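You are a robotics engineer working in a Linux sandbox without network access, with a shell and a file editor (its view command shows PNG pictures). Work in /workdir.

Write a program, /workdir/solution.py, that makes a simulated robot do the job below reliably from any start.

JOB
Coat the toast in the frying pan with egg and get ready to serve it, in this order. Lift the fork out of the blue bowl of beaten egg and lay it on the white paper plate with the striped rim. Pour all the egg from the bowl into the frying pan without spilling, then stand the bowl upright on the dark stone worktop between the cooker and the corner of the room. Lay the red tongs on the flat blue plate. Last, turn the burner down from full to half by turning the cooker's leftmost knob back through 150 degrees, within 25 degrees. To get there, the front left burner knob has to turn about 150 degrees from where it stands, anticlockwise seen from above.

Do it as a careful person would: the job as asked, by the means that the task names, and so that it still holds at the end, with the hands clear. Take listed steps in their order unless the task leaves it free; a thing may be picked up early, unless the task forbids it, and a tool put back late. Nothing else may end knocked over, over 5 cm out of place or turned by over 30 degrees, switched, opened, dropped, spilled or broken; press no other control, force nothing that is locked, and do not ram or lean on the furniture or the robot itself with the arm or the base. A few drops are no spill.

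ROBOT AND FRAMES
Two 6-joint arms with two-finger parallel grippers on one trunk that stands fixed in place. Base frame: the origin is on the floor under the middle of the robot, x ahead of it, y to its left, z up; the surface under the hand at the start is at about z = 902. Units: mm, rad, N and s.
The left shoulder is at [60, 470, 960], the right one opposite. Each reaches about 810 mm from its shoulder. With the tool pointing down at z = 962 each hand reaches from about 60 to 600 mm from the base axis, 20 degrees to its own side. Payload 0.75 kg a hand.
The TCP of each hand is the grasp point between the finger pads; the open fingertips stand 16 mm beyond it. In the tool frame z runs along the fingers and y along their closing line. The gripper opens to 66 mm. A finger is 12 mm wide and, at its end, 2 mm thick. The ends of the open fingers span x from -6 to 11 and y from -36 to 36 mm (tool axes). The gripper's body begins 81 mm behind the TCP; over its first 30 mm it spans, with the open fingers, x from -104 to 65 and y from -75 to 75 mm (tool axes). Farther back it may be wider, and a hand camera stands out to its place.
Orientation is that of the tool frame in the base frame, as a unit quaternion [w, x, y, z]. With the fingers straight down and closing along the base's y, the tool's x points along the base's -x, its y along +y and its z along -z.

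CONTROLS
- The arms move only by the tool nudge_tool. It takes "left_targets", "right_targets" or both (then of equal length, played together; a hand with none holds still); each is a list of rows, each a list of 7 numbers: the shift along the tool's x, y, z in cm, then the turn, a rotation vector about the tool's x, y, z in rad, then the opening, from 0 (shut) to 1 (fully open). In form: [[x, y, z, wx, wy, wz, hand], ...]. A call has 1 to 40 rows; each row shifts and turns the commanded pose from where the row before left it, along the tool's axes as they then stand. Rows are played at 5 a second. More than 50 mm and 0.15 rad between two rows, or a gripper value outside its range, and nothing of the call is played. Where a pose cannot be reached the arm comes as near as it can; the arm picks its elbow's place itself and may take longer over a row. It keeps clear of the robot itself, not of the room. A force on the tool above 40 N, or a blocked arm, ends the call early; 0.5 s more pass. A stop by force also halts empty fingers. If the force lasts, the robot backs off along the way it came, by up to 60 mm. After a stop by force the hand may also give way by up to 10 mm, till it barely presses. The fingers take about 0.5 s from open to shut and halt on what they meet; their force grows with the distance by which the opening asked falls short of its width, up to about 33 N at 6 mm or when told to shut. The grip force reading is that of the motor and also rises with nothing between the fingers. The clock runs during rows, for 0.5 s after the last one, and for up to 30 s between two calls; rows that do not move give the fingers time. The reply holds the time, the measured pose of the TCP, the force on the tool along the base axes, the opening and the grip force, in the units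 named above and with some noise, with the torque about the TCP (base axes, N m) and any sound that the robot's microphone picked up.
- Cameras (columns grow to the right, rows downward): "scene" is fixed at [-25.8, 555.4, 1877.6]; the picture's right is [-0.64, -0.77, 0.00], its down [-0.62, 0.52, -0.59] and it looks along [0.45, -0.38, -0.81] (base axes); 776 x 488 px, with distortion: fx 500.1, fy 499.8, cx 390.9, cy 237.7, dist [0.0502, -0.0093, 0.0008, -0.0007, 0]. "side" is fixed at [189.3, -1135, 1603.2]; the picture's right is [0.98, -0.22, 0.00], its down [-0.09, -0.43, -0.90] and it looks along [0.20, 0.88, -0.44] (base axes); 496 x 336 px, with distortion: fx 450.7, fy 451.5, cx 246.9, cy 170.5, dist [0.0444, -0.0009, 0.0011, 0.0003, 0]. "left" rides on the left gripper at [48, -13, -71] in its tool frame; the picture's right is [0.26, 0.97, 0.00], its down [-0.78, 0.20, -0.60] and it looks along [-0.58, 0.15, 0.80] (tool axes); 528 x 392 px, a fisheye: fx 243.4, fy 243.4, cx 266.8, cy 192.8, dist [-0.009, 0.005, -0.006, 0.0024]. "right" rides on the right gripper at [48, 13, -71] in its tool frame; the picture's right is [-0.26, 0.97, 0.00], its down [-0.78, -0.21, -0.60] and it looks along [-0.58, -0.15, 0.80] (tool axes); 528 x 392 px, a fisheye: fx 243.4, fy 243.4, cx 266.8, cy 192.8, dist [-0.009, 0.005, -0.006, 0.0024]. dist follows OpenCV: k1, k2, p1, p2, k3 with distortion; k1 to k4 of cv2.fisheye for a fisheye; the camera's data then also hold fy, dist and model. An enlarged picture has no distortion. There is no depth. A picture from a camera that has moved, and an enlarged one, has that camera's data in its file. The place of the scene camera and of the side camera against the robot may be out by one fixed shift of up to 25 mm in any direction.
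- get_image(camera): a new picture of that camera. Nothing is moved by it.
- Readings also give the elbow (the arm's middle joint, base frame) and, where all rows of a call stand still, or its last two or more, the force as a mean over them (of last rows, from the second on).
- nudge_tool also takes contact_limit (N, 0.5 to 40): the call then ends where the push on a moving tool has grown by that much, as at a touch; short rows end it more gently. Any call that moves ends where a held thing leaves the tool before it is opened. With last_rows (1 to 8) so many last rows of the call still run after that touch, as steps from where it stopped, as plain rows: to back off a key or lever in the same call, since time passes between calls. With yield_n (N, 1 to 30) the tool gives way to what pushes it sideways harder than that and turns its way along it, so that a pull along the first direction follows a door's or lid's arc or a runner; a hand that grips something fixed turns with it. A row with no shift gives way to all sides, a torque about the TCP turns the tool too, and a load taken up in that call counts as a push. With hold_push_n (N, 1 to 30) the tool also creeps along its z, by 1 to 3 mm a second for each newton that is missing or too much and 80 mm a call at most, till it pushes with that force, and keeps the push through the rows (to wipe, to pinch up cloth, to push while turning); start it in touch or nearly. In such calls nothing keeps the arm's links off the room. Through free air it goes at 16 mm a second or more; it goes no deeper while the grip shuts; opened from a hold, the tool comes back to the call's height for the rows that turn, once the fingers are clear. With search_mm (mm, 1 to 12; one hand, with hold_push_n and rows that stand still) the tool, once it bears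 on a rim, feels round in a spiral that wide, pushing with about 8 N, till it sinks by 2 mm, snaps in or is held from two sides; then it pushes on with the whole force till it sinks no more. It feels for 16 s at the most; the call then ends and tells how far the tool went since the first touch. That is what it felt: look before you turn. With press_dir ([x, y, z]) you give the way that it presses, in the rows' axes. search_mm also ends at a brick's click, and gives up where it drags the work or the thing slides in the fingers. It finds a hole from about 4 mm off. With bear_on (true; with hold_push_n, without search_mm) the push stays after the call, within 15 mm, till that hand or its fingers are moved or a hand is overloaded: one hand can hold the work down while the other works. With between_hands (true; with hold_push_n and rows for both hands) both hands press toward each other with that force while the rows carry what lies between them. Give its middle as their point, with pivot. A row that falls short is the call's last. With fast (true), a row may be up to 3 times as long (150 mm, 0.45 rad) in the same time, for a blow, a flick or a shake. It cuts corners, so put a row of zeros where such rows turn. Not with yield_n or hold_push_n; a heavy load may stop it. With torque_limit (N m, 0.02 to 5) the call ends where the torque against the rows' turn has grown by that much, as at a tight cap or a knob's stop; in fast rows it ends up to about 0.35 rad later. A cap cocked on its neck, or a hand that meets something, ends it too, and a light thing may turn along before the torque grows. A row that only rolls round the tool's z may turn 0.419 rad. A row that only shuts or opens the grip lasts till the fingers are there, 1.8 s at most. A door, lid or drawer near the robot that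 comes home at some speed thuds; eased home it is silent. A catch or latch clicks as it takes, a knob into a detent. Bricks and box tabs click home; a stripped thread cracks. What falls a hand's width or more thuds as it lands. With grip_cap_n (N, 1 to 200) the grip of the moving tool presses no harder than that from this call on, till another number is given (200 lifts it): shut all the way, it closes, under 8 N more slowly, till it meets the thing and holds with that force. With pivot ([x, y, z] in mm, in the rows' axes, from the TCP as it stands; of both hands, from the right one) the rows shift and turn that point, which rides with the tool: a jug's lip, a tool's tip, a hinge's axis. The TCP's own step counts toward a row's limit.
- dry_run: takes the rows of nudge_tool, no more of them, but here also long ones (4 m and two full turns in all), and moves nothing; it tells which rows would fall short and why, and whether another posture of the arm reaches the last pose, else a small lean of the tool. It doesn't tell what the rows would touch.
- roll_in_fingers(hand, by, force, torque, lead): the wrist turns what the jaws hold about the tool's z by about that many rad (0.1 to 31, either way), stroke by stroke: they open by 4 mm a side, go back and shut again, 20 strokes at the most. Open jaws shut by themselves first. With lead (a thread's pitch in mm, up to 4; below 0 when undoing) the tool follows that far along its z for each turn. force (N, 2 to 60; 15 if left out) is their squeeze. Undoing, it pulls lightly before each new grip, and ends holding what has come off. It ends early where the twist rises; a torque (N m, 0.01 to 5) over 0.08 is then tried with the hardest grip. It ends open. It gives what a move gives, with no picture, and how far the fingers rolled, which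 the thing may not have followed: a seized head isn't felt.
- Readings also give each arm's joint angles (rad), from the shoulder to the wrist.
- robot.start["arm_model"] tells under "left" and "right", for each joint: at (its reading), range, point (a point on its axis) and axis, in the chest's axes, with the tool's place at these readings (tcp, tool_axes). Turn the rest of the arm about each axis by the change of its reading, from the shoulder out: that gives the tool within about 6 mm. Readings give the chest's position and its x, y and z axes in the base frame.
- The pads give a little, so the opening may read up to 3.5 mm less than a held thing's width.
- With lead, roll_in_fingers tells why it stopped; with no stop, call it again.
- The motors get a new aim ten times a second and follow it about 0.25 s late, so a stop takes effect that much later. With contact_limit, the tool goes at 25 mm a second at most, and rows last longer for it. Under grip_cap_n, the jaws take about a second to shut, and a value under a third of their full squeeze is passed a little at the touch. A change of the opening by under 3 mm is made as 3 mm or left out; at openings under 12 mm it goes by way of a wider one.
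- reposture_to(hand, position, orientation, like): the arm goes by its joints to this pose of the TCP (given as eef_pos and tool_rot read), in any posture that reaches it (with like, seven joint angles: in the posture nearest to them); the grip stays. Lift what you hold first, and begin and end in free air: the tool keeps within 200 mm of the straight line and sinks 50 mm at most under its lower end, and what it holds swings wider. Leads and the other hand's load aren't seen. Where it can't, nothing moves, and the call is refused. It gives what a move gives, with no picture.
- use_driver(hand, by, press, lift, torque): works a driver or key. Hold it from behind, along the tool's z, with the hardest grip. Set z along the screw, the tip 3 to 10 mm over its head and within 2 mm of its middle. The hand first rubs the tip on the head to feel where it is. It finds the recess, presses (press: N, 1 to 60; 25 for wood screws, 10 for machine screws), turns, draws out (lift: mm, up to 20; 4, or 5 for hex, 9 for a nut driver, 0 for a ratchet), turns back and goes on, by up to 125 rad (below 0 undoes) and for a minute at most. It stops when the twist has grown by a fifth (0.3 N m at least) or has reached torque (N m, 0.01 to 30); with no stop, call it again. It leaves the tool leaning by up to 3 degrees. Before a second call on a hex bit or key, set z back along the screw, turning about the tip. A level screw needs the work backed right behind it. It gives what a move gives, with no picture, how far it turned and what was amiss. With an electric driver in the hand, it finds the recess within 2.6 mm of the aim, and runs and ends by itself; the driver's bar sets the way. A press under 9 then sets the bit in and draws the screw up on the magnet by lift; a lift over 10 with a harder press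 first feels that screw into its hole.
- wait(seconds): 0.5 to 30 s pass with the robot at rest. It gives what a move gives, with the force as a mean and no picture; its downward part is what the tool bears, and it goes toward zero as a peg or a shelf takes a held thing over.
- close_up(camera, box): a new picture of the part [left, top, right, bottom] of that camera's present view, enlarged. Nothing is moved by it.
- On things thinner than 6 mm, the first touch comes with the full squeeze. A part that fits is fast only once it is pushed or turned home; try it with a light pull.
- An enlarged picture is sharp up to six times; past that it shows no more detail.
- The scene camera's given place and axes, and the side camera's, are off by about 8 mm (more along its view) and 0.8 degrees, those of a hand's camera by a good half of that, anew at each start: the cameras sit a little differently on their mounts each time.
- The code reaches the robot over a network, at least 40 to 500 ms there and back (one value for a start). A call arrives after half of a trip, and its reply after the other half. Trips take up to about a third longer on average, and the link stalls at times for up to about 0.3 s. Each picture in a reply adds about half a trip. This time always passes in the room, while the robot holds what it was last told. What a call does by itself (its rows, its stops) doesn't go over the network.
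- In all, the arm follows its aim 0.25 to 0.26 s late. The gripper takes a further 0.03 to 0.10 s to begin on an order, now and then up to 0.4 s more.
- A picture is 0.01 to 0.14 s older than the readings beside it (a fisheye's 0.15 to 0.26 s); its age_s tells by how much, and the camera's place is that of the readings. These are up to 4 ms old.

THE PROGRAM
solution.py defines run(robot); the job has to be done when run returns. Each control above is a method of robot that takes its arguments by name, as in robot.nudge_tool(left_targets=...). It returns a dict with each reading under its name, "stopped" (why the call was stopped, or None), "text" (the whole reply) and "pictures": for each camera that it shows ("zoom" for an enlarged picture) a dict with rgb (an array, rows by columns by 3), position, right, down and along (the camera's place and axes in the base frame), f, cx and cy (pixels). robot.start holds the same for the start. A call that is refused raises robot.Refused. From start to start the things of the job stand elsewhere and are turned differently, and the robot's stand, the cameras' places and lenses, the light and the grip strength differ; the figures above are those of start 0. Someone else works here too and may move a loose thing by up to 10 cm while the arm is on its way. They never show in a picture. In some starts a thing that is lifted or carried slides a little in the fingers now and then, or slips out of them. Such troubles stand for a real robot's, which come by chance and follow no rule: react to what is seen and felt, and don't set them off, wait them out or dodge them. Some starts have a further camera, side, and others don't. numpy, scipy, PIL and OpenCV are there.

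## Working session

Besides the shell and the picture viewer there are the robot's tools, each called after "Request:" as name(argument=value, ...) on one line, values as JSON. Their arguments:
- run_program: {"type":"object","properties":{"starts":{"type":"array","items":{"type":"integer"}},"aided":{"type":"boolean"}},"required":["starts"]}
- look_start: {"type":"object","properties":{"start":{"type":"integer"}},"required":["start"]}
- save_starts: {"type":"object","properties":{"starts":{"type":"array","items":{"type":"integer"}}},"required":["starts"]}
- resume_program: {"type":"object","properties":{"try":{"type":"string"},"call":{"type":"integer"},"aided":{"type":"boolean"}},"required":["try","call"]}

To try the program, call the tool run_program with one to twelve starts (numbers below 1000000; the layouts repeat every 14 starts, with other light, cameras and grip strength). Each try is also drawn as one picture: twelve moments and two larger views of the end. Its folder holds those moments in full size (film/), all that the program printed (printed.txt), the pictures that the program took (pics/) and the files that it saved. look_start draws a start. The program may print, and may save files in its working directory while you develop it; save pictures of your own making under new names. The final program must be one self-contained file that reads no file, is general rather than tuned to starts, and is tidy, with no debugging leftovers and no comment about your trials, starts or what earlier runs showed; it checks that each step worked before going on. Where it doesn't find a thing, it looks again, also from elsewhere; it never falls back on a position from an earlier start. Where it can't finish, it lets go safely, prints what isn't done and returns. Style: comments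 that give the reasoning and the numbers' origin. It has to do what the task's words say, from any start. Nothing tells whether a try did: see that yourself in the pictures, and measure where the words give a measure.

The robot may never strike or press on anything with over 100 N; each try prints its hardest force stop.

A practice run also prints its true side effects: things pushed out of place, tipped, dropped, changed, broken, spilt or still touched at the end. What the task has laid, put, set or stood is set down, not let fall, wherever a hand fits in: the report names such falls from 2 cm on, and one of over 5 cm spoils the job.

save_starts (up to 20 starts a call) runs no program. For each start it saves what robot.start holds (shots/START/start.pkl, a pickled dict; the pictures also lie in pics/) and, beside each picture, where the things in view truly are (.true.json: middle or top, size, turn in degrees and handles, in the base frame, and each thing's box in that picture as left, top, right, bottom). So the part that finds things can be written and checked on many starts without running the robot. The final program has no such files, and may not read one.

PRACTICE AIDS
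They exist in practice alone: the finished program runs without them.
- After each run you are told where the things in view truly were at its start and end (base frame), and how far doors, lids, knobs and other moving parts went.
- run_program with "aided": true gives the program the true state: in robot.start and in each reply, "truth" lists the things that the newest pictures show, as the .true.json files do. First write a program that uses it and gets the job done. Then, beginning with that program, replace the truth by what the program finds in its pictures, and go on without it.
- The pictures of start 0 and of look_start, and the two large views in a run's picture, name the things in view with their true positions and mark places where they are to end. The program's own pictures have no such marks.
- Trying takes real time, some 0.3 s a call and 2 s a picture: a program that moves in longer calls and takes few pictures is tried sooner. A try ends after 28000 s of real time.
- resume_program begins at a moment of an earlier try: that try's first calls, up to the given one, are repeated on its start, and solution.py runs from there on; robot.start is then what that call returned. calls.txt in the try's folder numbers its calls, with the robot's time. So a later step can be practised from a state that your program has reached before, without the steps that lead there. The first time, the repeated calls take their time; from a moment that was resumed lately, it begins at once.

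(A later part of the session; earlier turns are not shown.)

Request:
run_program(starts=[15,16,17,19,22,23], aided=true)

```text
start 15: the program ran to its end; ended at 145 s after 73 calls; force stops 0; side effects: fork was dropped, not set down; salad fork was let fall 6 cm into its place; picture: runs/015_start15/film.png
truly, at the start (base frame, mm): salad fork middle [514.0, 267.0, 930.0], turned -6.0 degrees; paper plate middle [555.0, 573.0, 923.0], turned 144.0 degrees; plastic bowl middle [515.0, 266.0, 943.0], turned -16.0 degrees; frying pan middle [466.0, 25.0, 955.0], turned 155.0 degrees; corner worktop top [650.0, 410.0, 914.0], turned -90.0 degrees; tongs middle [415.0, -285.0, 929.0], turned -90.0 degrees; side plate middle [570.0, -270.0, 924.0], turned -90.0 degrees; front left burner knob middle [300.0, 52.0, 901.0], turned to 300.0 degrees (shut 0.0, open 300.0); rear right burner knob middle [300.0, -443.0, 901.0], turned to 0.0 degrees (shut 0.0, open 300.0); front right burner knob middle [300.0, -532.0, 901.0], turned to 0.0 degrees (shut 0.0, open 300.0); oven dial middle [289.0, -335.0, 899.0], turned to 0.0 degrees (shut 0.0, open 280.0); rear left burner knob middle [300.0, -37.0, 901.0], turned to 0.0 degrees (shut 0.0, open 300.0); buttered toast middle [539.0, -8.0, 926.0]
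truly, at the end (base frame, mm): salad fork middle [535.0, 489.0, 926.0], turned -16.0 degrees; paper plate middle [555.0, 576.0, 923.0], turned 144.0 degrees; plastic bowl middle [515.0, 266.0, 943.0], turned -16.0 degrees; frying pan middle [466.0, 25.0, 955.0], turned 155.0 degrees; corner worktop top [650.0, 410.0, 914.0], turned -90.0 degrees; tongs middle [415.0, -285.0, 929.0], turned -90.0 degrees; side plate middle [570.0, -270.0, 924.0], turned -90.0 degrees; front left burner knob middle [300.0, 52.0, 901.0], turned to 300.0 degrees (shut 0.0, open 300.0); oven dial middle [289.0, -335.0, 899.0], turned to 0.0 degrees (shut 0.0, open 280.0); rear right burner knob middle [300.0, -443.0, 901.0], turned to 0.0 degrees (shut 0.0, open 300.0); front right burner knob middle [300.0, -532.0, 901.0], turned to 0.0 degrees (shut 0.0, open 300.0); coffee maker lid middle [314.0, 744.0, 1143.0], turned to -0.0 degrees (shut 0.0, open 95.0); steel carafe middle [326.0, 734.0, 980.0], turned -32.0 degrees; rear left burner knob middle [300.0, -37.0, 901.0], turned to 0.0 degrees (shut 0.0, open 300.0); butter pat middle [588.0, 575.0, 921.0]; coffee maker middle [306.0, 785.0, 1026.0], turned 10.0 degrees
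truly, parts that move: front left burner knob turns from 0 (shut) to 300 (open) degrees: 300 at the start, 300 to 300 on the way, 300 at the end; rear right burner knob turns from 0 (shut) to 300 (open) degrees: 0 at the start, 0 to 0 on the way, 0 at the end; front right burner knob turns from 0 (shut) to 300 (open) degrees: 0 at the start, 0 to 0 on the way, 0 at the end; oven dial turns from 0 (shut) to 280 (open) degrees: 0 at the start, 0 to 0 on the way, 0 at the end; rear left burner knob turns from 0 (shut) to 300 (open) degrees: 0 at the start, 0 to 0 on the way, 0 at the end; coffee maker switch slides from 0 (shut) to 16 (open) mm: 0 at the start, 0 to 0 on the way, 0 at the end; coffee maker lid turns from 0 (shut) to 95 (open) degrees: -0 at the start, -0 to -0 on the way, -0 at the end; right browning dial turns from 0 (shut) to 250 (open) degrees: 100 at the start, 100 to 100 on the way, 100 at the end
Stopped while laying the fork on the paper plate: the fork or the plate is out of reach.
Not done: laying the fork on the paper plate; pouring the egg into the pan; standing the bowl on the worktop; laying the tongs on the blue plate; turning the burner down

start 16: the program ran to its end; ended at 193 s after 97 calls; force stops 0; side effects: salad fork was let fall 5 cm into its place; picture: runs/015_start16/film.png
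truly, at the start (base frame, mm): salad fork middle [514.0, 267.0, 930.0], turned -6.0 degrees; paper plate middle [459.0, 484.0, 923.0], turned -175.0 degrees; plastic bowl middle [515.0, 266.0, 943.0], turned -16.0 degrees; frying pan middle [466.0, 25.0, 955.0], turned 155.0 degrees; corner worktop top [650.0, 410.0, 914.0], turned -90.0 degrees; tongs middle [415.0, -285.0, 929.0], turned -90.0 degrees; side plate middle [581.0, -330.0, 924.0], turned -9.0 degrees; front left burner knob middle [300.0, 52.0, 901.0], turned to 300.0 degrees (shut 0.0, open 300.0); rear right burner knob middle [300.0, -443.0, 901.0], turned to 0.0 degrees (shut 0.0, open 300.0); front right burner knob middle [300.0, -532.0, 901.0], turned to 0.0 degrees (shut 0.0, open 300.0); oven dial middle [289.0, -335.0, 899.0], turned to 0.0 degrees (shut 0.0, open 280.0); rear left burner knob middle [300.0, -37.0, 901.0], turned to 0.0 degrees (shut 0.0, open 300.0); buttered toast middle [539.0, -8.0, 926.0]
truly, at the end (base frame, mm): salad fork middle [480.0, 244.0, 939.0], turned -27.0 degrees; paper plate middle [459.0, 484.0, 923.0], turned -175.0 degrees; plastic bowl middle [515.0, 266.0, 943.0], turned -16.0 degrees; frying pan middle [466.0, 25.0, 955.0], turned 155.0 degrees; corner worktop top [650.0, 410.0, 914.0], turned -90.0 degrees; tongs middle [415.0, -285.0, 929.0], turned -90.0 degrees; side plate middle [581.0, -330.0, 924.0], turned -9.0 degrees; front left burner knob middle [300.0, 52.0, 901.0], turned to 300.0 degrees (shut 0.0, open 300.0); oven dial middle [289.0, -335.0, 899.0], turned to 0.0 degrees (shut 0.0, open 280.0); rear right burner knob middle [300.0, -443.0, 901.0], turned to 0.0 degrees (shut 0.0, open 300.0); front right burner knob middle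 [300.0, -532.0, 901.0], turned to 0.0 degrees (shut 0.0, open 300.0); butter pat middle [484.0, 505.0, 921.0]; coffee maker lid middle [314.0, 744.0, 1143.0], turned to -0.0 degrees (shut 0.0, open 95.0); steel carafe middle [326.0, 734.0, 980.0], turned -32.0 degrees; rear left burner knob middle [300.0, -37.0, 901.0], turned to 0.0 degrees (shut 0.0, open 300.0); coffee maker middle [306.0, 785.0, 1026.0], turned 10.0 degrees
truly, parts that move: front left burner knob turns from 0 (shut) to 300 (open) degrees: 300 at the start, 300 to 300 on the way, 300 at the end; rear right burner knob turns from 0 (shut) to 300 (open) degrees: 0 at the start, 0 to 0 on the way, 0 at the end; front right burner knob turns from 0 (shut) to 300 (open) degrees: 0 at the start, 0 to 0 on the way, 0 at the end; oven dial turns from 0 (shut) to 280 (open) degrees: 0 at the start, 0 to 0 on the way, 0 at the end; rear left burner knob turns from 0 (shut) to 300 (open) degrees: 0 at the start, 0 to 0 on the way, 0 at the end; coffee maker lid turns from 0 (shut) to 95 (open) degrees: -0 at the start, -0 to -0 on the way, -0 at the end; coffee maker switch slides from 0 (shut) to 16 (open) mm: 0 at the start, 0 to 0 on the way, 0 at the end; right browning dial turns from 0 (shut) to 250 (open) degrees: 100 at the start, 100 to 100 on the way, 100 at the end
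Stopped while laying the fork on the paper plate: the fork is not to be seen.
Not done: laying the fork on the paper plate; pouring the egg into the pan; standing the bowl on the worktop; laying the tongs on the blue plate; turning the burner down

start 17: the program ran to its end; ended at 475 s after 247 calls; force stops 0; side effects: fork was dropped, not set down; salad fork was let fall 6 cm into its place; picture: runs/015_start17/film.png
truly, at the start (base frame, mm): salad fork middle [564.0, 267.0, 930.0], turned -6.0 degrees; paper plate middle [536.0, 539.0, 923.0], turned 93.0 degrees; plastic bowl middle [565.0, 266.0, 943.0], turned -16.0 degrees; frying pan middle [516.0, 25.0, 955.0], turned 155.0 degrees; corner worktop top [700.0, 410.0, 914.0], turned -90.0 degrees; tongs middle [465.0, -285.0, 929.0], turned -90.0 degrees; side plate middle [608.0, -330.0, 924.0], turned -93.0 degrees; front left burner knob middle [350.0, 52.0, 901.0], turned to 300.0 degrees (shut 0.0, open 300.0); rear right burner knob middle [350.0, -443.0, 901.0], turned to 0.0 degrees (shut 0.0, open 300.0); front right burner knob middle [350.0, -532.0, 901.0], turned to 0.0 degrees (shut 0.0, open 300.0); oven dial middle [339.0, -335.0, 899.0], turned to 0.0 degrees (shut 0.0, open 280.0); rear left burner knob middle [350.0, -37.0, 901.0], turned to 0.0 degrees (shut 0.0, open 300.0)
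truly, at the end (base frame, mm): salad fork middle [513.0, 538.0, 929.0], turned 29.0 degrees; paper plate middle [536.0, 539.0, 923.0], turned 93.0 degrees; plastic bowl middle [574.0, 282.0, 943.0], turned -1.0 degrees; frying pan middle [516.0, 25.0, 955.0], turned 155.0 degrees; corner worktop top [700.0, 410.0, 914.0], turned -90.0 degrees; tongs middle [602.0, -316.0, 946.0], turned -16.0 degrees; side plate middle [608.0, -333.0, 924.0], turned -95.0 degrees; front left burner knob middle [350.0, 52.0, 901.0], turned to 148.7 degrees (shut 0.0, open 300.0); oven dial middle [339.0, -335.0, 899.0], turned to 0.0 degrees (shut 0.0, open 280.0); rear right burner knob middle [350.0, -443.0, 901.0], turned to 0.0 degrees (shut 0.0, open 300.0); front right burner knob middle [350.0, -532.0, 901.0], turned to 0.0 degrees (shut 0.0, open 300.0); coffee maker switch middle [366.0, 688.0, 1126.0], slid to 0.0 (shut 0.0, open 16.0); coffee maker lid middle [364.0, 744.0, 1143.0], turned to -0.0 degrees (shut 0.0, open 95.0); butter pat middle [556.0, 513.0, 921.0]; steel carafe middle [376.0, 734.0, 980.0], turned -32.0 degrees; rear left burner knob middle [350.0, -37.0, 901.0], turned to 0.0 degrees (shut 0.0, open 300.0)
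truly, parts that move: front left burner knob turns from 0 (shut) to 300 (open) degrees: 300 at the start, 148.7 to 300 on the way, 148.7 at the end; rear right burner knob turns from 0 (shut) to 300 (open) degrees: 0 at the start, 0 to 0 on the way, 0 at the end; front right burner knob turns from 0 (shut) to 300 (open) degrees: 0 at the start, 0 to 0 on the way, 0 at the end; oven dial turns from 0 (shut) to 280 (open) degrees: 0 at the start, 0 to 0 on the way, 0 at the end; rear left burner knob turns from 0 (shut) to 300 (open) degrees: 0 at the start, 0 to 0 on the way, 0 at the end; pan cabinet drawer slides from 0 (shut) to 392 (open) mm: 0 at the start, 0 to 0 on the way, 0 at the end; coffee maker switch slides from 0 (shut) to 16 (open) mm: 0 at the start, 0 to 0 on the way, 0 at the end; coffee maker lid turns from 0 (shut) to 95 (open) degrees: -0 at the start, -0 to -0 on the way, -0 at the end

start 19: the program ran to its end; ended at 155 s after 78 calls; force stops 0; side effects: fork was dropped, not set down; salad fork was let fall 7 cm into its place; picture: runs/015_start19/film.png
truly, at the start (base frame, mm): salad fork middle [564.0, 267.0, 930.0], turned -6.0 degrees; paper plate middle [533.0, 519.0, 923.0], turned 72.0 degrees; plastic bowl middle [565.0, 266.0, 943.0], turned -16.0 degrees; frying pan middle [516.0, 25.0, 955.0], turned 155.0 degrees; corner worktop top [700.0, 410.0, 914.0], turned -90.0 degrees; tongs middle [465.0, -285.0, 929.0], turned -90.0 degrees; side plate middle [620.0, -270.0, 924.0], turned -90.0 degrees; front left burner knob middle [350.0, 52.0, 901.0], turned to 300.0 degrees (shut 0.0, open 300.0); rear right burner knob middle [350.0, -443.0, 901.0], turned to 0.0 degrees (shut 0.0, open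 300.0); front right burner knob middle [350.0, -532.0, 901.0], turned to 0.0 degrees (shut 0.0, open 300.0); oven dial middle [339.0, -335.0, 899.0], turned to 0.0 degrees (shut 0.0, open 280.0); rear left burner knob middle [350.0, -37.0, 901.0], turned to 0.0 degrees (shut 0.0, open 300.0)
truly, at the end (base frame, mm): salad fork middle [544.0, 427.0, 923.0], turned 10.0 degrees; paper plate middle [546.0, 532.0, 923.0], turned 59.0 degrees; plastic bowl middle [565.0, 266.0, 943.0], turned -16.0 degrees; frying pan middle [516.0, 25.0, 955.0], turned 155.0 degrees; corner worktop top [700.0, 410.0, 914.0], turned -90.0 degrees; tongs middle [465.0, -285.0, 929.0], turned -90.0 degrees; side plate middle [620.0, -270.0, 924.0], turned -90.0 degrees; front left burner knob middle [350.0, 52.0, 901.0], turned to 300.0 degrees (shut 0.0, open 300.0); oven dial middle [339.0, -335.0, 899.0], turned to 0.0 degrees (shut 0.0, open 280.0); rear right burner knob middle [350.0, -443.0, 901.0], turned to 0.0 degrees (shut 0.0, open 300.0); front right burner knob middle [350.0, -532.0, 901.0], turned to 0.0 degrees (shut 0.0, open 300.0); coffee maker switch middle [366.0, 688.0, 1126.0], slid to 0.0 (shut 0.0, open 16.0); butter pat middle [548.0, 499.0, 921.0]; coffee maker lid middle [364.0, 744.0, 1143.0], turned to -0.0 degrees (shut 0.0, open 95.0); steel carafe middle [376.0, 734.0, 980.0], turned -32.0 degrees; rear left burner knob middle [350.0, -37.0, 901.0], turned to 0.0 degrees (shut 0.0, open 300.0)
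truly, parts that move: front left burner knob turns from 0 (shut) to 300 (open) degrees: 300 at the start, 300 to 300 on the way, 300 at the end; rear right burner knob turns from 0 (shut) to 300 (open) degrees: 0 at the start, 0 to 0 on the way, 0 at the end; front right burner knob turns from 0 (shut) to 300 (open) degrees: 0 at the start, 0 to 0 on the way, 0 at the end; oven dial turns from 0 (shut) to 280 (open) degrees: 0 at the start, 0 to 0 on the way, 0 at the end; rear left burner knob turns from 0 (shut) to 300 (open) degrees: 0 at the start, 0 to 0 on the way, 0 at the end; pan cabinet drawer slides from 0 (shut) to 392 (open) mm: 0 at the start, 0 to 0 on the way, 0 at the end; coffee maker switch slides from 0 (shut) to 16 (open) mm: 0 at the start, 0 to 0 on the way, 0 at the end; coffee maker lid turns from 0 (shut) to 95 (open) degrees: -0 at the start, -0 to -0 on the way, -0 at the end
Stopped while laying the fork on the paper plate: the fork is not to be seen.
Not done: laying the fork on the paper plate; pouring the egg into the pan; standing the bowl on the worktop; laying the tongs on the blue plate; turning the burner down

start 22: the program ran to its end; ended at 180 s after 88 calls; force stops 0; side effects: none; picture: runs/015_start22/film.png
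truly, at the start (base frame, mm): salad fork middle [564.0, 317.0, 930.0], turned -6.0 degrees; paper plate middle [612.0, 586.0, 923.0], turned -14.0 degrees; plastic bowl middle [565.0, 316.0, 943.0], turned -16.0 degrees; frying pan middle [516.0, 75.0, 955.0], turned 155.0 degrees; corner worktop top [700.0, 460.0, 914.0], turned -90.0 degrees; tongs middle [465.0, -235.0, 929.0], turned -90.0 degrees; side plate middle [620.0, -220.0, 924.0], turned -90.0 degrees; front left burner knob middle [350.0, 102.0, 901.0], turned to 300.0 degrees (shut 0.0, open 300.0); front right burner knob middle [350.0, -482.0, 901.0], turned to 0.0 degrees (shut 0.0, open 300.0); rear right burner knob middle [350.0, -393.0, 901.0], turned to 0.0 degrees (shut 0.0, open 300.0); oven dial middle [339.0, -285.0, 899.0], turned to 0.0 degrees (shut 0.0, open 280.0); rear left burner knob middle [350.0, 13.0, 901.0], turned to 0.0 degrees (shut 0.0, open 300.0)
truly, at the end (base frame, mm): salad fork middle [606.0, 571.0, 936.0], turned 60.0 degrees; paper plate middle [612.0, 586.0, 923.0], turned -14.0 degrees; plastic bowl middle [565.0, 316.0, 943.0], turned -16.0 degrees; frying pan middle [516.0, 75.0, 955.0], turned 155.0 degrees; corner worktop top [700.0, 460.0, 914.0], turned -90.0 degrees; tongs middle [465.0, -235.0, 929.0], turned -90.0 degrees; side plate middle [620.0, -220.0, 924.0], turned -90.0 degrees; front left burner knob middle [350.0, 102.0, 901.0], turned to 300.0 degrees (shut 0.0, open 300.0); rear right burner knob middle [350.0, -393.0, 901.0], turned to 0.0 degrees (shut 0.0, open 300.0); oven dial middle [339.0, -285.0, 899.0], turned to 0.0 degrees (shut 0.0, open 280.0); front right burner knob middle [350.0, -482.0, 901.0], turned to 0.0 degrees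 (shut 0.0, open 300.0); coffee maker switch middle [366.0, 738.0, 1126.0], slid to 0.0 (shut 0.0, open 16.0); butter pat middle [582.0, 575.0, 921.0]; coffee maker lid middle [364.0, 794.0, 1143.0], turned to -0.0 degrees (shut 0.0, open 95.0); rear left burner knob middle [350.0, 13.0, 901.0], turned to 0.0 degrees (shut 0.0, open 300.0)
truly, parts that move: front left burner knob turns from 0 (shut) to 300 (open) degrees: 300 at the start, 300 to 300 on the way, 300 at the end; front right burner knob turns from 0 (shut) to 300 (open) degrees: 0 at the start, 0 to 0 on the way, 0 at the end; rear right burner knob turns from 0 (shut) to 300 (open) degrees: 0 at the start, 0 to 0 on the way, 0 at the end; oven dial turns from 0 (shut) to 280 (open) degrees: 0 at the start, 0 to 0 on the way, 0 at the end; rear left burner knob turns from 0 (shut) to 300 (open) degrees: 0 at the start, 0 to 0 on the way, 0 at the end; pan cabinet drawer slides from 0 (shut) to 392 (open) mm: 0 at the start, 0 to 0 on the way, 0 at the end; coffee maker switch slides from 0 (shut) to 16 (open) mm: 0 at the start, 0 to 0 on the way, 0 at the end; coffee maker lid turns from 0 (shut) to 95 (open) degrees: -0 at the start, -0 to -0 on the way, -0 at the end
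Stopped while laying the fork on the paper plate: the fork or the plate is out of reach.
Not done: laying the fork on the paper plate; pouring the egg into the pan; standing the bowl on the worktop; laying the tongs on the blue plate; turning the burner down

start 23: the program ran to its end; ended at 141 s after 76 calls; force stops 0; side effects: fork was dropped, not set down; salad fork was let fall 8 cm into its place; picture: runs/015_start23/film.png
truly, at the start (base frame, mm): salad fork middle [564.0, 267.0, 930.0], turned -6.0 degrees; paper plate middle [603.0, 486.0, 923.0], turned -175.0 degrees; plastic bowl middle [565.0, 266.0, 943.0], turned -16.0 degrees; frying pan middle [516.0, 25.0, 955.0], turned 155.0 degrees; corner worktop top [700.0, 410.0, 914.0], turned -90.0 degrees; tongs middle [465.0, -285.0, 929.0], turned -90.0 degrees; side plate middle [620.0, -326.0, 924.0], turned -104.0 degrees; front left burner knob middle [350.0, 52.0, 901.0], turned to 300.0 degrees (shut 0.0, open 300.0); coffee maker switch middle [366.0, 688.0, 1126.0], slid to 0.0 (shut 0.0, open 16.0); rear right burner knob middle [350.0, -443.0, 901.0], turned to 0.0 degrees (shut 0.0, open 300.0); front right burner knob middle [350.0, -532.0, 901.0], turned to 0.0 degrees (shut 0.0, open 300.0); coffee maker lid middle [364.0, 744.0, 1143.0], turned to -0.0 degrees (shut 0.0, open 95.0); oven dial middle [339.0, -335.0, 899.0], turned to 0.0 degrees (shut 0.0, open 280.0); steel carafe middle [376.0, 734.0, 980.0], turned -32.0 degrees; coffee maker middle [356.0, 785.0, 1026.0], turned 10.0 degrees; pink cloth middle [369.0, 774.0, 915.0], its own corners [[262.0, 859.0, 916.0], [283.0, 676.0, 915.0], [463.0, 694.0, 917.0], [443.0, 877.0, 916.0]], 100%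 lying open
truly, at the end (base frame, mm): salad fork middle [535.0, 379.0, 922.0], turned 59.0 degrees; paper plate middle [603.0, 487.0, 923.0], turned -175.0 degrees; plastic bowl middle [565.0, 266.0, 943.0], turned -16.0 degrees; frying pan middle [516.0, 25.0, 955.0], turned 155.0 degrees; corner worktop top [700.0, 410.0, 914.0], turned -90.0 degrees; tongs middle [465.0, -285.0, 929.0], turned -90.0 degrees; side plate middle [620.0, -326.0, 924.0], turned -104.0 degrees; front left burner knob middle [350.0, 52.0, 901.0], turned to 300.0 degrees (shut 0.0, open 300.0); oven dial middle [339.0, -335.0, 899.0], turned to 0.0 degrees (shut 0.0, open 280.0); rear right burner knob middle [350.0, -443.0, 901.0], turned to 0.0 degrees (shut 0.0, open 300.0); front right burner knob middle [350.0, -532.0, 901.0], turned to 0.0 degrees (shut 0.0, open 300.0); coffee maker switch middle [366.0, 688.0, 1126.0], slid to 0.0 (shut 0.0, open 16.0); coffee maker lid middle [364.0, 744.0, 1143.0], turned to -0.0 degrees (shut 0.0, open 95.0); steel carafe middle [376.0, 734.0, 980.0], turned -32.0 degrees; rear left burner knob middle [350.0, -37.0, 901.0], turned to 0.0 degrees (shut 0.0, open 300.0); butter pat middle [628.0, 507.0, 921.0]
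truly, parts that move: front left burner knob turns from 0 (shut) to 300 (open) degrees: 300 at the start, 300 to 300 on the way, 300 at the end; coffee maker switch slides from 0 (shut) to 16 (open) mm: 0 at the start, 0 to 0 on the way, 0 at the end; rear right burner knob turns from 0 (shut) to 300 (open) degrees: 0 at the start, 0 to 0 on the way, 0 at the end; front right burner knob turns from 0 (shut) to 300 (open) degrees: 0 at the start, 0 to 0 on the way, 0 at the end; coffee maker lid turns from 0 (shut) to 95 (open) degrees: -0 at the start, -0 to -0 on the way, -0 at the end; oven dial turns from 0 (shut) to 280 (open) degrees: 0 at the start, 0 to 0 on the way, 0 at the end; rear left burner knob turns from 0 (shut) to 300 (open) degrees: 0 at the start, 0 to 0 on the way, 0 at the end; pan cabinet drawer slides from 0 (shut) to 392 (open) mm: 0 at the start, 0 to 0 on the way, 0 at the end
Stopped while laying the fork on the paper plate: the fork or the plate is out of reach.
Not done: laying the fork on the paper plate; pouring the egg into the pan; standing the bowl on the worktop; laying the tongs on the blue plate; turning the burner down
```

```bash
cd /workdir; ls; ls runs | tail -30; wc -l dev/*.py solution.py
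```

```text
dev
pics
runs
shots
solution.py
start0
tr.py
010_start3
011_start0
011_start2
011_start5
012_start0
012_start2
012_start4
012_start5
012_start6
012_start7
013_start0
013_start1
013_start2
013_start4
013_start5
013_start6
013_start7
013_start8
014_start0
014_start10
014_start11
014_start13
014_start3
014_start8
015_start15
015_start16
015_start17
015_start19
015_start22
015_start23
    66 dev/base0.py
     6 dev/build.py
    25 dev/cam.py
     8 dev/ed.py
    27 dev/fitq.py
    19 dev/forkset.py
    13 dev/lint.py
    34 dev/load.py
    22 dev/load0.py
   396 dev/main.py
    12 dev/mont.py
    12 dev/p0_dev.py
   393 dev/p1_core.py
   114 dev/p2_arm.py
   366 dev/p3_see.py
   269 dev/p4_plan.py
   134 dev/p5_move.py
    51 dev/plantest.py
     9 dev/poses.py
    22 dev/resume.py
    59 dev/sfm.py
     8 dev/show.py
    30 dev/x1.py
    31 dev/x2.py
    35 dev/x3.py
  1684 solution.py
  3845 total
```

```bash
cd /workdir; cat dev/main.py
```

```text
# ---------------------------------------------------------------- taking and putting down

def take(arm, pose, held, in_place):
    """From HOVER above: come down on a thing, shut the fingers and lift it a little. Says whether it came along.

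    Twice on the way, last with the fingertips just above it, in_place(view) tells whether it is still there. If the
    fingers land on something all the same, the soft joints leave the hand hanging above its aim.
    """
    if not in_place(arm.look()):
        return False
    arm.opening = held.opening
    arm.move([raised(pose, 35)], speed=80)
    arm.settle()
    if in_place(arm.look()) and not arm.follow([pose], speed=50, free=False) and arm.pose[0][2] < pose[0][2] + 9:
        arm.settle()
        arm.grip(0.0, rows=3)
        if held.widths[0] < arm.width < held.widths[1]:
            held.taken_at, arm.held = pose, held
            arm.move([raised(pose, 20)], speed=40)
            return True
        arm.grip(held.opening, rows=2)
    SAY('TAKE FAILED')  #DEV
    arm.move([raised(pose, HOVER)], speed=80)
    return False


def put_down(arm, pose, opening):
    """Lower the held thing until it rests, with the tool at about this pose; let go, rise, and tell where."""
    arm.move([raised(pose, 15)], speed=70)
    arm.settle()
    # The aim lies 5 mm too deep, so that the thing surely rests; the soft joints make some 7 N of that.
    arm.follow([raised(pose, -5)], speed=25, free=False)
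    arm.check_grip()
    where, arm.held = arm.load[0], None
    arm.grip(opening, rows=2)
    arm.move([raised(pose, HOVER)], speed=80)
    return where


# The long things. height: of the gripped part above the worktop. grips: along them from the middle, the first at
# their balance. depth: from the TCP down to the gripped part. opening: 9 mm a side more than their width there.
# widths: between which the shut fingers read when they hold them.
# on_plate: their pose there, from the plate's middle. The tongs span their plate's rim. The fork would slide off
# its plate's slope, so it lies with the tines on the floor and the handle on the rim.
FORK = SimpleNamespace(name="fork", find=find_fork, plate="paper", find_plate=find_paper_plate, height=FORK_H,
                       grips=[0], depth=5.0, opening=30.0, widths=(2, 14),
                       on_plate=(np.array([-17.0, 0, 6]), Ry(rad(4))),
                       seen_from=190.0, points=np.array([[u, s * np.interp(u, *FORK_SHAPE), -19]
                                                         for u in range(-68, 69, 17) for s in (-1, 1)]))
TONGS = SimpleNamespace(name="tongs", find=find_tongs, plate="plate", find_plate=find_blue_plate, height=TONGS_H,
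                        grips=[-30, -55, -80], depth=8.0, opening=58.0, widths=(7, 40),
                        on_plate=(14 * UP, np.eye(3)),
                        seen_from=270.0, points=box_points(range(-140, 141, 40), (-25, 25), [-15]))


def spot(view, room, kind, near):
    """Find the fork or the tongs in a picture: on their plate, in the egg, or else on the bare top."""
    plate, z = getattr(room, kind.plate), room.top + kind.height
    if level_gap(near, plate.at) < 150:
        plate = kind.find_plate(view, room.top, plate.at, 130)
        if plate:
            setattr(room, kind.plate, plate)
            thing = kind.find(view, room, at_height(plate.at, z + kind.on_plate[0][2]), 60)
            if thing:
                return thing
    if kind is FORK and level_gap(near, room.bowl.at) < 150:
        bowl = find_bowl(view, room.top, room.bowl.at, 130)
        if bowl:
            room.bowl = bowl
            thing = find_fork(view, room, at_height(bowl.at, z), 39)
            if thing or level_gap(near, bowl.at) < BOWL_R:
                return thing
    return kind.find(view, room, at_height(near, z), 130)


def pick_up(arm, room, kind, thing):
    """Take a long thing, unless it is no longer where it was seen; says whether it did."""
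    def in_place(view):
        now = kind.find(view, room, thing.at, 30, thing.yaw)
        SAY('in place', now, kind.find.debug[0])  #DEV
        # The fingers hide one end, so these pictures tell the place across the thing better than along it.
        return now and abs((now.at - thing.at) @ level(thing.yaw + np.pi / 2)) < 7

    grip = best_grip(arm, room, kind, thing, getattr(room, kind.plate))
    SAY('grip', grip[0])  #DEV
    pose = compose(lying(thing), grip)
    travel(arm, room, raised(pose, HOVER), gap=25)
    return take(arm, pose, Thing(grip=grip, points=kind.points, opening=kind.opening, widths=kind.widths), in_place)


def put_on_plate(arm, room, kind):
    """Carry the held thing over its plate, follow the plate if that was moved, and lay it down. Returns where."""
    grip = arm.held.grip
    for _ in range(4):
        plate = getattr(room, kind.plate)
        cost, pose = best_lay(arm, room, kind, grip, plate, arm.load)
        SAY('lay', cost, pose and np.degrees(heading(pose[1][:, 0])))  #DEV
        if cost == np.inf:
            break
        travel(arm, room, raised(compose(pose, grip), 50), gap=25)
        seen = kind.find_plate(arm.look(), room.top, plate.at, 130) or look_past_load(arm, room, kind, plate)
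        SAY('plate', seen)  #DEV
        if not seen:
            break
        setattr(room, kind.plate, seen)
        if level_gap(seen.at, plate.at) < 20:
            return put_down(arm, compose((pose[0] + at_height(seen.at - plate.at, 0), pose[1]), grip), kind.opening)
    return put_back(arm, room)  # to be taken anew, with a grip that suits the plate's new place


def look_past_load(arm, room, kind, plate):
    """The shut fingers hide much of the picture, so look from higher up with the plate well to one side of them."""
    p, R = arm.pose
    for side in (-1, 1):
        travel(arm, room, drawn_in(arm, (p + 110 * UP + 90 * side * R[:, 1] + 40 * unit(at_height(R[:, 0], 0)), R)))
        seen = kind.find_plate(arm.look(), room.top, plate.at, 150)
        SAY('plate from above', seen)  #DEV
        if seen:
            break
    travel(arm, room, (p, R), gap=25)
    return seen


def put_back(arm, room):
    travel(arm, room, raised(arm.held.taken_at, HOVER), gap=25, speed=80, spin=0.3)
    return put_down(arm, arm.held.taken_at, arm.held.opening)


def lay_on_plate(arm, room, kind, near):
    """Take the thing and lay it on its plate, again if need be, until it is seen to lie there."""
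    for tries_left in range(7, -1, -1):
        thing = look_for(arm, room, kind.name, lambda view, near: spot(view, room, kind, near), near, kind.seen_from)
        if level_gap(thing.at, getattr(room, kind.plate).at) < 48:  # about half the plate's radius
            return
        if not tries_left:
            raise Failed(f"the {kind.name} won't stay on the plate")
        near = thing.at
        try:
            if pick_up(arm, room, kind, thing):
                near = at_height(put_on_plate(arm, room, kind), near[2])
        except Slipped as slip:
            near = at_height(slip.args[0], near[2])
            SAY('slipped', near)  #DEV


# ---------------------------------------------------------------- the steps

def survey(left, right, room):
    """Calibrate both arms and find the things, each in the pictures of the arm that is to work there."""
    for arm in left, right:
        views = get_bearings(arm, room)
        ahead = np.array([520, -200 * arm.chain.mirror, 0])  # the middle of what the arm reaches

        def sight(name, find):
            return first_sight(arm, room, views, name, lambda view: find(view, room.top, ahead, 480))

        if arm is left:
            room.bowl = sight("bowl", find_bowl)
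            room.top = room.bowl.at[2] - BOWL_H
            room.paper, room.pan = sight("paper plate", find_paper_plate), sight("pan", find_pan)
            room.butter = best_of(find_butter(view, room.paper) for view in views)
            SAY('butter', room.butter)  #DEV
            room.handle = first_sight(arm, room, views, "pan's handle", lambda view: find_handle([view], room.pan))
            look_at_knob(arm, room)
            park(arm, room)
        else:
            room.plate = sight("blue plate", find_blue_plate)
            room.tongs = first_sight(arm, room, views, "tongs",
                                     lambda view: find_tongs(view, room, at_height(room.plate.at, room.top + TONGS_H), 280))


def find_bowl_again(arm, room):
    room.bowl = look_for(arm, room, "bowl", lambda view, near: find_bowl(view, room.top, near, 150), room.bowl.at, 200)


def lay_fork(left, right, room):
    find_bowl_again(left, room)
    room.top = room.bowl.at[2] - BOWL_H
    lay_on_plate(left, room, FORK, at_height(room.bowl.at, room.top + FORK_H))


def lift_bowl(arm, room):
    def in_place(view):
        now = bowl_roughly(view, room.top, room.bowl.at, 40)
        SAY('bowl now', now)  #DEV
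        return now is not None and level_gap(now, room.bowl.at) < 13

    for _ in range(5):
        find_bowl_again(arm, room)
        yaw, grip = best_rim_grip(arm, room)
        pose, ears = compose((room.bowl.at, Rz(yaw)), grip), room.bowl.ears - yaw
        travel(arm, room, raised(pose, HOVER), gap=25)
        held = Thing(grip=grip, points=bowl_points(ears), ears=ears, opening=36.0, widths=(1.5, 9))
        if take(arm, pose, held, in_place):
            room.bowl = None
            return
    raise Failed("the bowl can't be gripped")


def watch_pan(arm, room, aside=0.0):
    """Put the right camera where it sees the pan and what is held over it, with the hand 250 mm from both."""
    travel(arm, room, viewpoint(arm, room.pan.at + 40 * UP, 350, rad(25) + aside, rad(40)))
    return arm.look()


def check_seat(arm):
    """See how the bowl sits in the fingers, and take that as the grip. Says whether it has turned there."""
    grip = seat_of_bowl(arm.look(), arm.held.grip)
    SAY('seat', grip is not None, getattr(seat_of_bowl, 'debug', None))  #DEV
    turned = grip is not None and apart(grip, arm.held.grip)[1] > rad(4)  # the fit is good to about 2 degrees
    if turned:
        arm.held.grip = grip
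    return turned


def carry_to_pan(left, right, room):
    """Bring the bowl level to where the pour starts, until neither the pan nor the grip is seen to have changed."""
    check_seat(left)
    for aside in 0.0, 0.0, -0.4, 0.3, 0.0:
        held, bowl = left.held, left.load
        cost, pour = best_pour(left, room, held.grip, held.ears, pours_for(left, room, held.grip),
                               (at_height(bowl[0], room.top + BOWL_H + HOVER), Rz(heading(bowl[1][:, 0]))))
        SAY('pour', cost, pour and (np.degrees(pour[:2]), pour[2]))  #DEV
        if cost == np.inf:
            return None
        start = pour_pose(left, room, held.grip, held.points, pour, 0.0)[0]
        travel(left, room, compose(start, held.grip), gap=24, speed=70, spin=0.3)  # slowly: the egg mustn't slop
        left.settle(5)
        view = watch_pan(right, room, aside) if aside else right.look()
        turned, pan = check_seat(left), find_pan(view, room.top, room.pan.at, 130)
        SAY('pan', pan)  #DEV
        if pan and level_gap(pan.at, room.pan.at) > 15:
            room.pan, room.handle = pan, find_handle([view], pan, room.handle) or room.handle
        elif pan and not turned:
            return pour
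    raise Failed("the pan is not to be seen")


def tip_bowl(arm, room, pour):
    """Tip the bowl about its lip, let it run out, and tip it back."""
    def poses(tilts):
        return [compose(pour_pose(arm, room, arm.held.grip, arm.held.points, pour, tilt)[0], arm.held.grip)
                for tilt in tilts]

    tilts = np.linspace(0, LAST_TILT, 19)
    if DRY: tilts = tilts / 12  #DEV
    # In stages, so that the joints' lag and the bowl's seat are learned afresh; the slow pace keeps the stream thin.
    for stage in np.array_split(tilts[1:], 5):
        arm.move(poses(stage), speed=60, spin=0.16, rest=0)
        check_seat(arm)
    arm.move(poses(tilts[-1:]), speed=60, spin=0.16, rest=10)
    arm.move(poses(tilts[-2::-2]), speed=100, spin=0.5)
    check_seat(arm)


def find_pan_again(arm, room):
    room.pan = look_for(arm, room, "pan", lambda view, near: find_pan(view, room.top, near, 150), room.pan.at, 280)


def agree_on_pan(left, right, room):
    """Both cameras look at the pan; what they differ by is how far the right arm's frame is off from the left's."""
    for aside in 0.0, -0.4, 0.3:
        find_pan_again(left, room)
        view = watch_pan(right, room, aside)
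        pan = find_pan(view, room.top, room.pan.at, 150)
        SAY('right sees pan', pan)  #DEV
        if pan and norm(pan.at - room.pan.at) < 25:
            right.chain.shift = right.chain.shift + room.pan.at - pan.at
            room.handle = find_handle([view], pan, room.handle) or room.handle
            return
    raise Failed("the cameras don't agree on the pan")


def bowl_near(room, place):
    room.bowl = Thing(at=at_height(place, room.top + BOWL_H), ears=0.0)


def pour_egg(left, right, room):
    """Pour until the bowl's floor is seen bare and the pan's floor yellow round the toast."""
    agree_on_pan(left, right, room)
    for _ in range(4):
        try:
            if not left.held:
                lift_bowl(left, room)
            pour = carry_to_pan(left, right, room)
            if not pour:  # the pan was moved to where this grip doesn't reach
                stand_bowl(left, right, room)
                continue
            tip_bowl(left, room, pour)
        except Slipped as slip:
            bowl_near(room, slip.args[0])
            continue
        in_bowl = egg_share(left.look(), compose(left.load, (-50 * UP, np.eye(3))), 0, 76)
        in_pan = egg_share(right.look(), (at_height(room.pan.at, room.top + 12), np.eye(3)), 74, 94)
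        SAY('egg', in_bowl, in_pan)  #DEV
        if DRY: return  #DEV
        if in_bowl < 0.1 and in_pan > 0.2:
            return
    raise Failed("the egg isn't all in the pan")


def stand_bowl(left, right, room):
    """Stand the bowl on the worktop, again if need be, until its rim is seen there, level and at its height."""
    for _ in range(3):
        try:
            if not left.held:
                lift_bowl(left, room)
            pose = compose(best_stand(left, room), left.held.grip)
            SAY('stand', compose(pose, invert(left.held.grip))[0])  #DEV
            travel(left, room, raised(pose, 50), gap=24, speed=90, spin=0.4)
            if check_seat(left):
                pose = compose(best_stand(left, room), left.held.grip)
                travel(left, room, raised(pose, 50), gap=24, speed=90, spin=0.4)
            bowl_near(room, put_down(left, pose, left.held.opening))
        except Slipped as slip:
            bowl_near(room, slip.args[0])
        find_bowl_again(left, room)
        if room.bowl.at[1] > room.knob.at[1] + STONE_FROM + FOOT_R and abs(room.bowl.at[2] - room.top - BOWL_H) < 10:
            return
    raise Failed("the bowl doesn't stand on the worktop")


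def lay_tongs(left, right, room):
    lay_on_plate(right, room, TONGS, room.tongs.at)
    park(right, room)


def turn_knob(left, right, room):
    """Turn the knob by 150 degrees, and correct until its pointer is seen within 12 of that."""
    find_pan_again(left, room)  # its handle is close to the knob
    look_at_knob(left, room)
    target = room.knob.pointer + rad(150)
    for _ in range(4):
        poses = best_turn(left, room, wrap(target - room.knob.pointer))
        travel(left, room, poses[0], gap=20)
        left.opening = KNOB_OPENING
        for pose in poses[2:4]:
            left.move([pose], speed=60)
            left.settle()
        left.grip(0.0, rows=3)
        if 8 < left.width < 24:  # else the fingers have missed the bar, or hold the round base
            left.follow(poses[4:-3], spin=0.5, free=False)
            way_out = [(left.pose[0] - back * left.pose[1][:, 2], left.pose[1]) for back in (25, 100)]
        else:
            way_out = poses[2::-1]
        left.grip(KNOB_OPENING, rows=2)
        left.move(way_out, speed=80)
        look_at_knob(left, room)
        if abs(wrap(target - room.knob.pointer)) < rad(12):
            return
    if abs(wrap(target - room.knob.pointer)) > rad(20):
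        raise Failed("the knob doesn't follow the fingers")


STEPS = [("finding the things", survey), ("laying the fork on the paper plate", lay_fork),
         ("pouring the egg into the pan", pour_egg), ("standing the bowl on the worktop", stand_bowl),
         ("laying the tongs on the blue plate", lay_tongs), ("turning the burner down", turn_knob)]


def let_go(arm, room):
    """Put back whatever the hand still holds, and take the hand out of the way."""
    if arm.held:
        put_back(arm, room)
    if room.handle:
        park(arm, room)


def run(robot):
    left, right, room = Arm(robot, "left"), Arm(robot, "right"), Room()
    for number, (name, step) in enumerate(STEPS):
        try:
            SAY('STEP', name)  #DEV
            step(left, right, room)
        except (Failed, Slipped, robot.Refused) as trouble:
            print(f"Stopped while {name}: {trouble}.")
            print("Not done:", "; ".join(name for name, _ in STEPS[number:]))
            break
    for arm in left, right:
        try:
            let_go(arm, room)
        except (Failed, Slipped, robot.Refused) as trouble:
            print(f"The {arm.side} hand could not be taken clear: {trouble}")
_travel = travel; _dropped = set()  #DEV
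def travel(arm, room, goal, **k):  #DEV
    if DROP and arm.held and arm.held.opening != 36 and arm.side not in _dropped:  #DEV
        _dropped.add(arm.side); f = 0.1 + 0.8 * (abs(arm.robot.start['left_ft_force'][0] * 7.3 + arm.robot.start['right_ft_force'][2] * 3.1 + arm.chain.mirror * .2) % 1)  #DEV
        mid = between(raised(arm.pose, 30), goal, f); _travel(arm, room, raised(mid, max(0, room.rise(placed(compose(mid, invert(arm.held.grip)), arm.held.points), 25))), **k)  #DEV
        SAY('DROP', f, arm.load[0]); arm.grip(50.0, rows=3); arm.grip(0.0, rows=3); arm.check_grip()  #DEV
    return _travel(arm, room, goal, **k)  #DEV
_run = run  #DEV
def run(robot):  #DEV
    try: _run(robot)  #DEV
    except Exception: traceback.print_exc()  #DEV
    finally: DUMP()  #DEV
```

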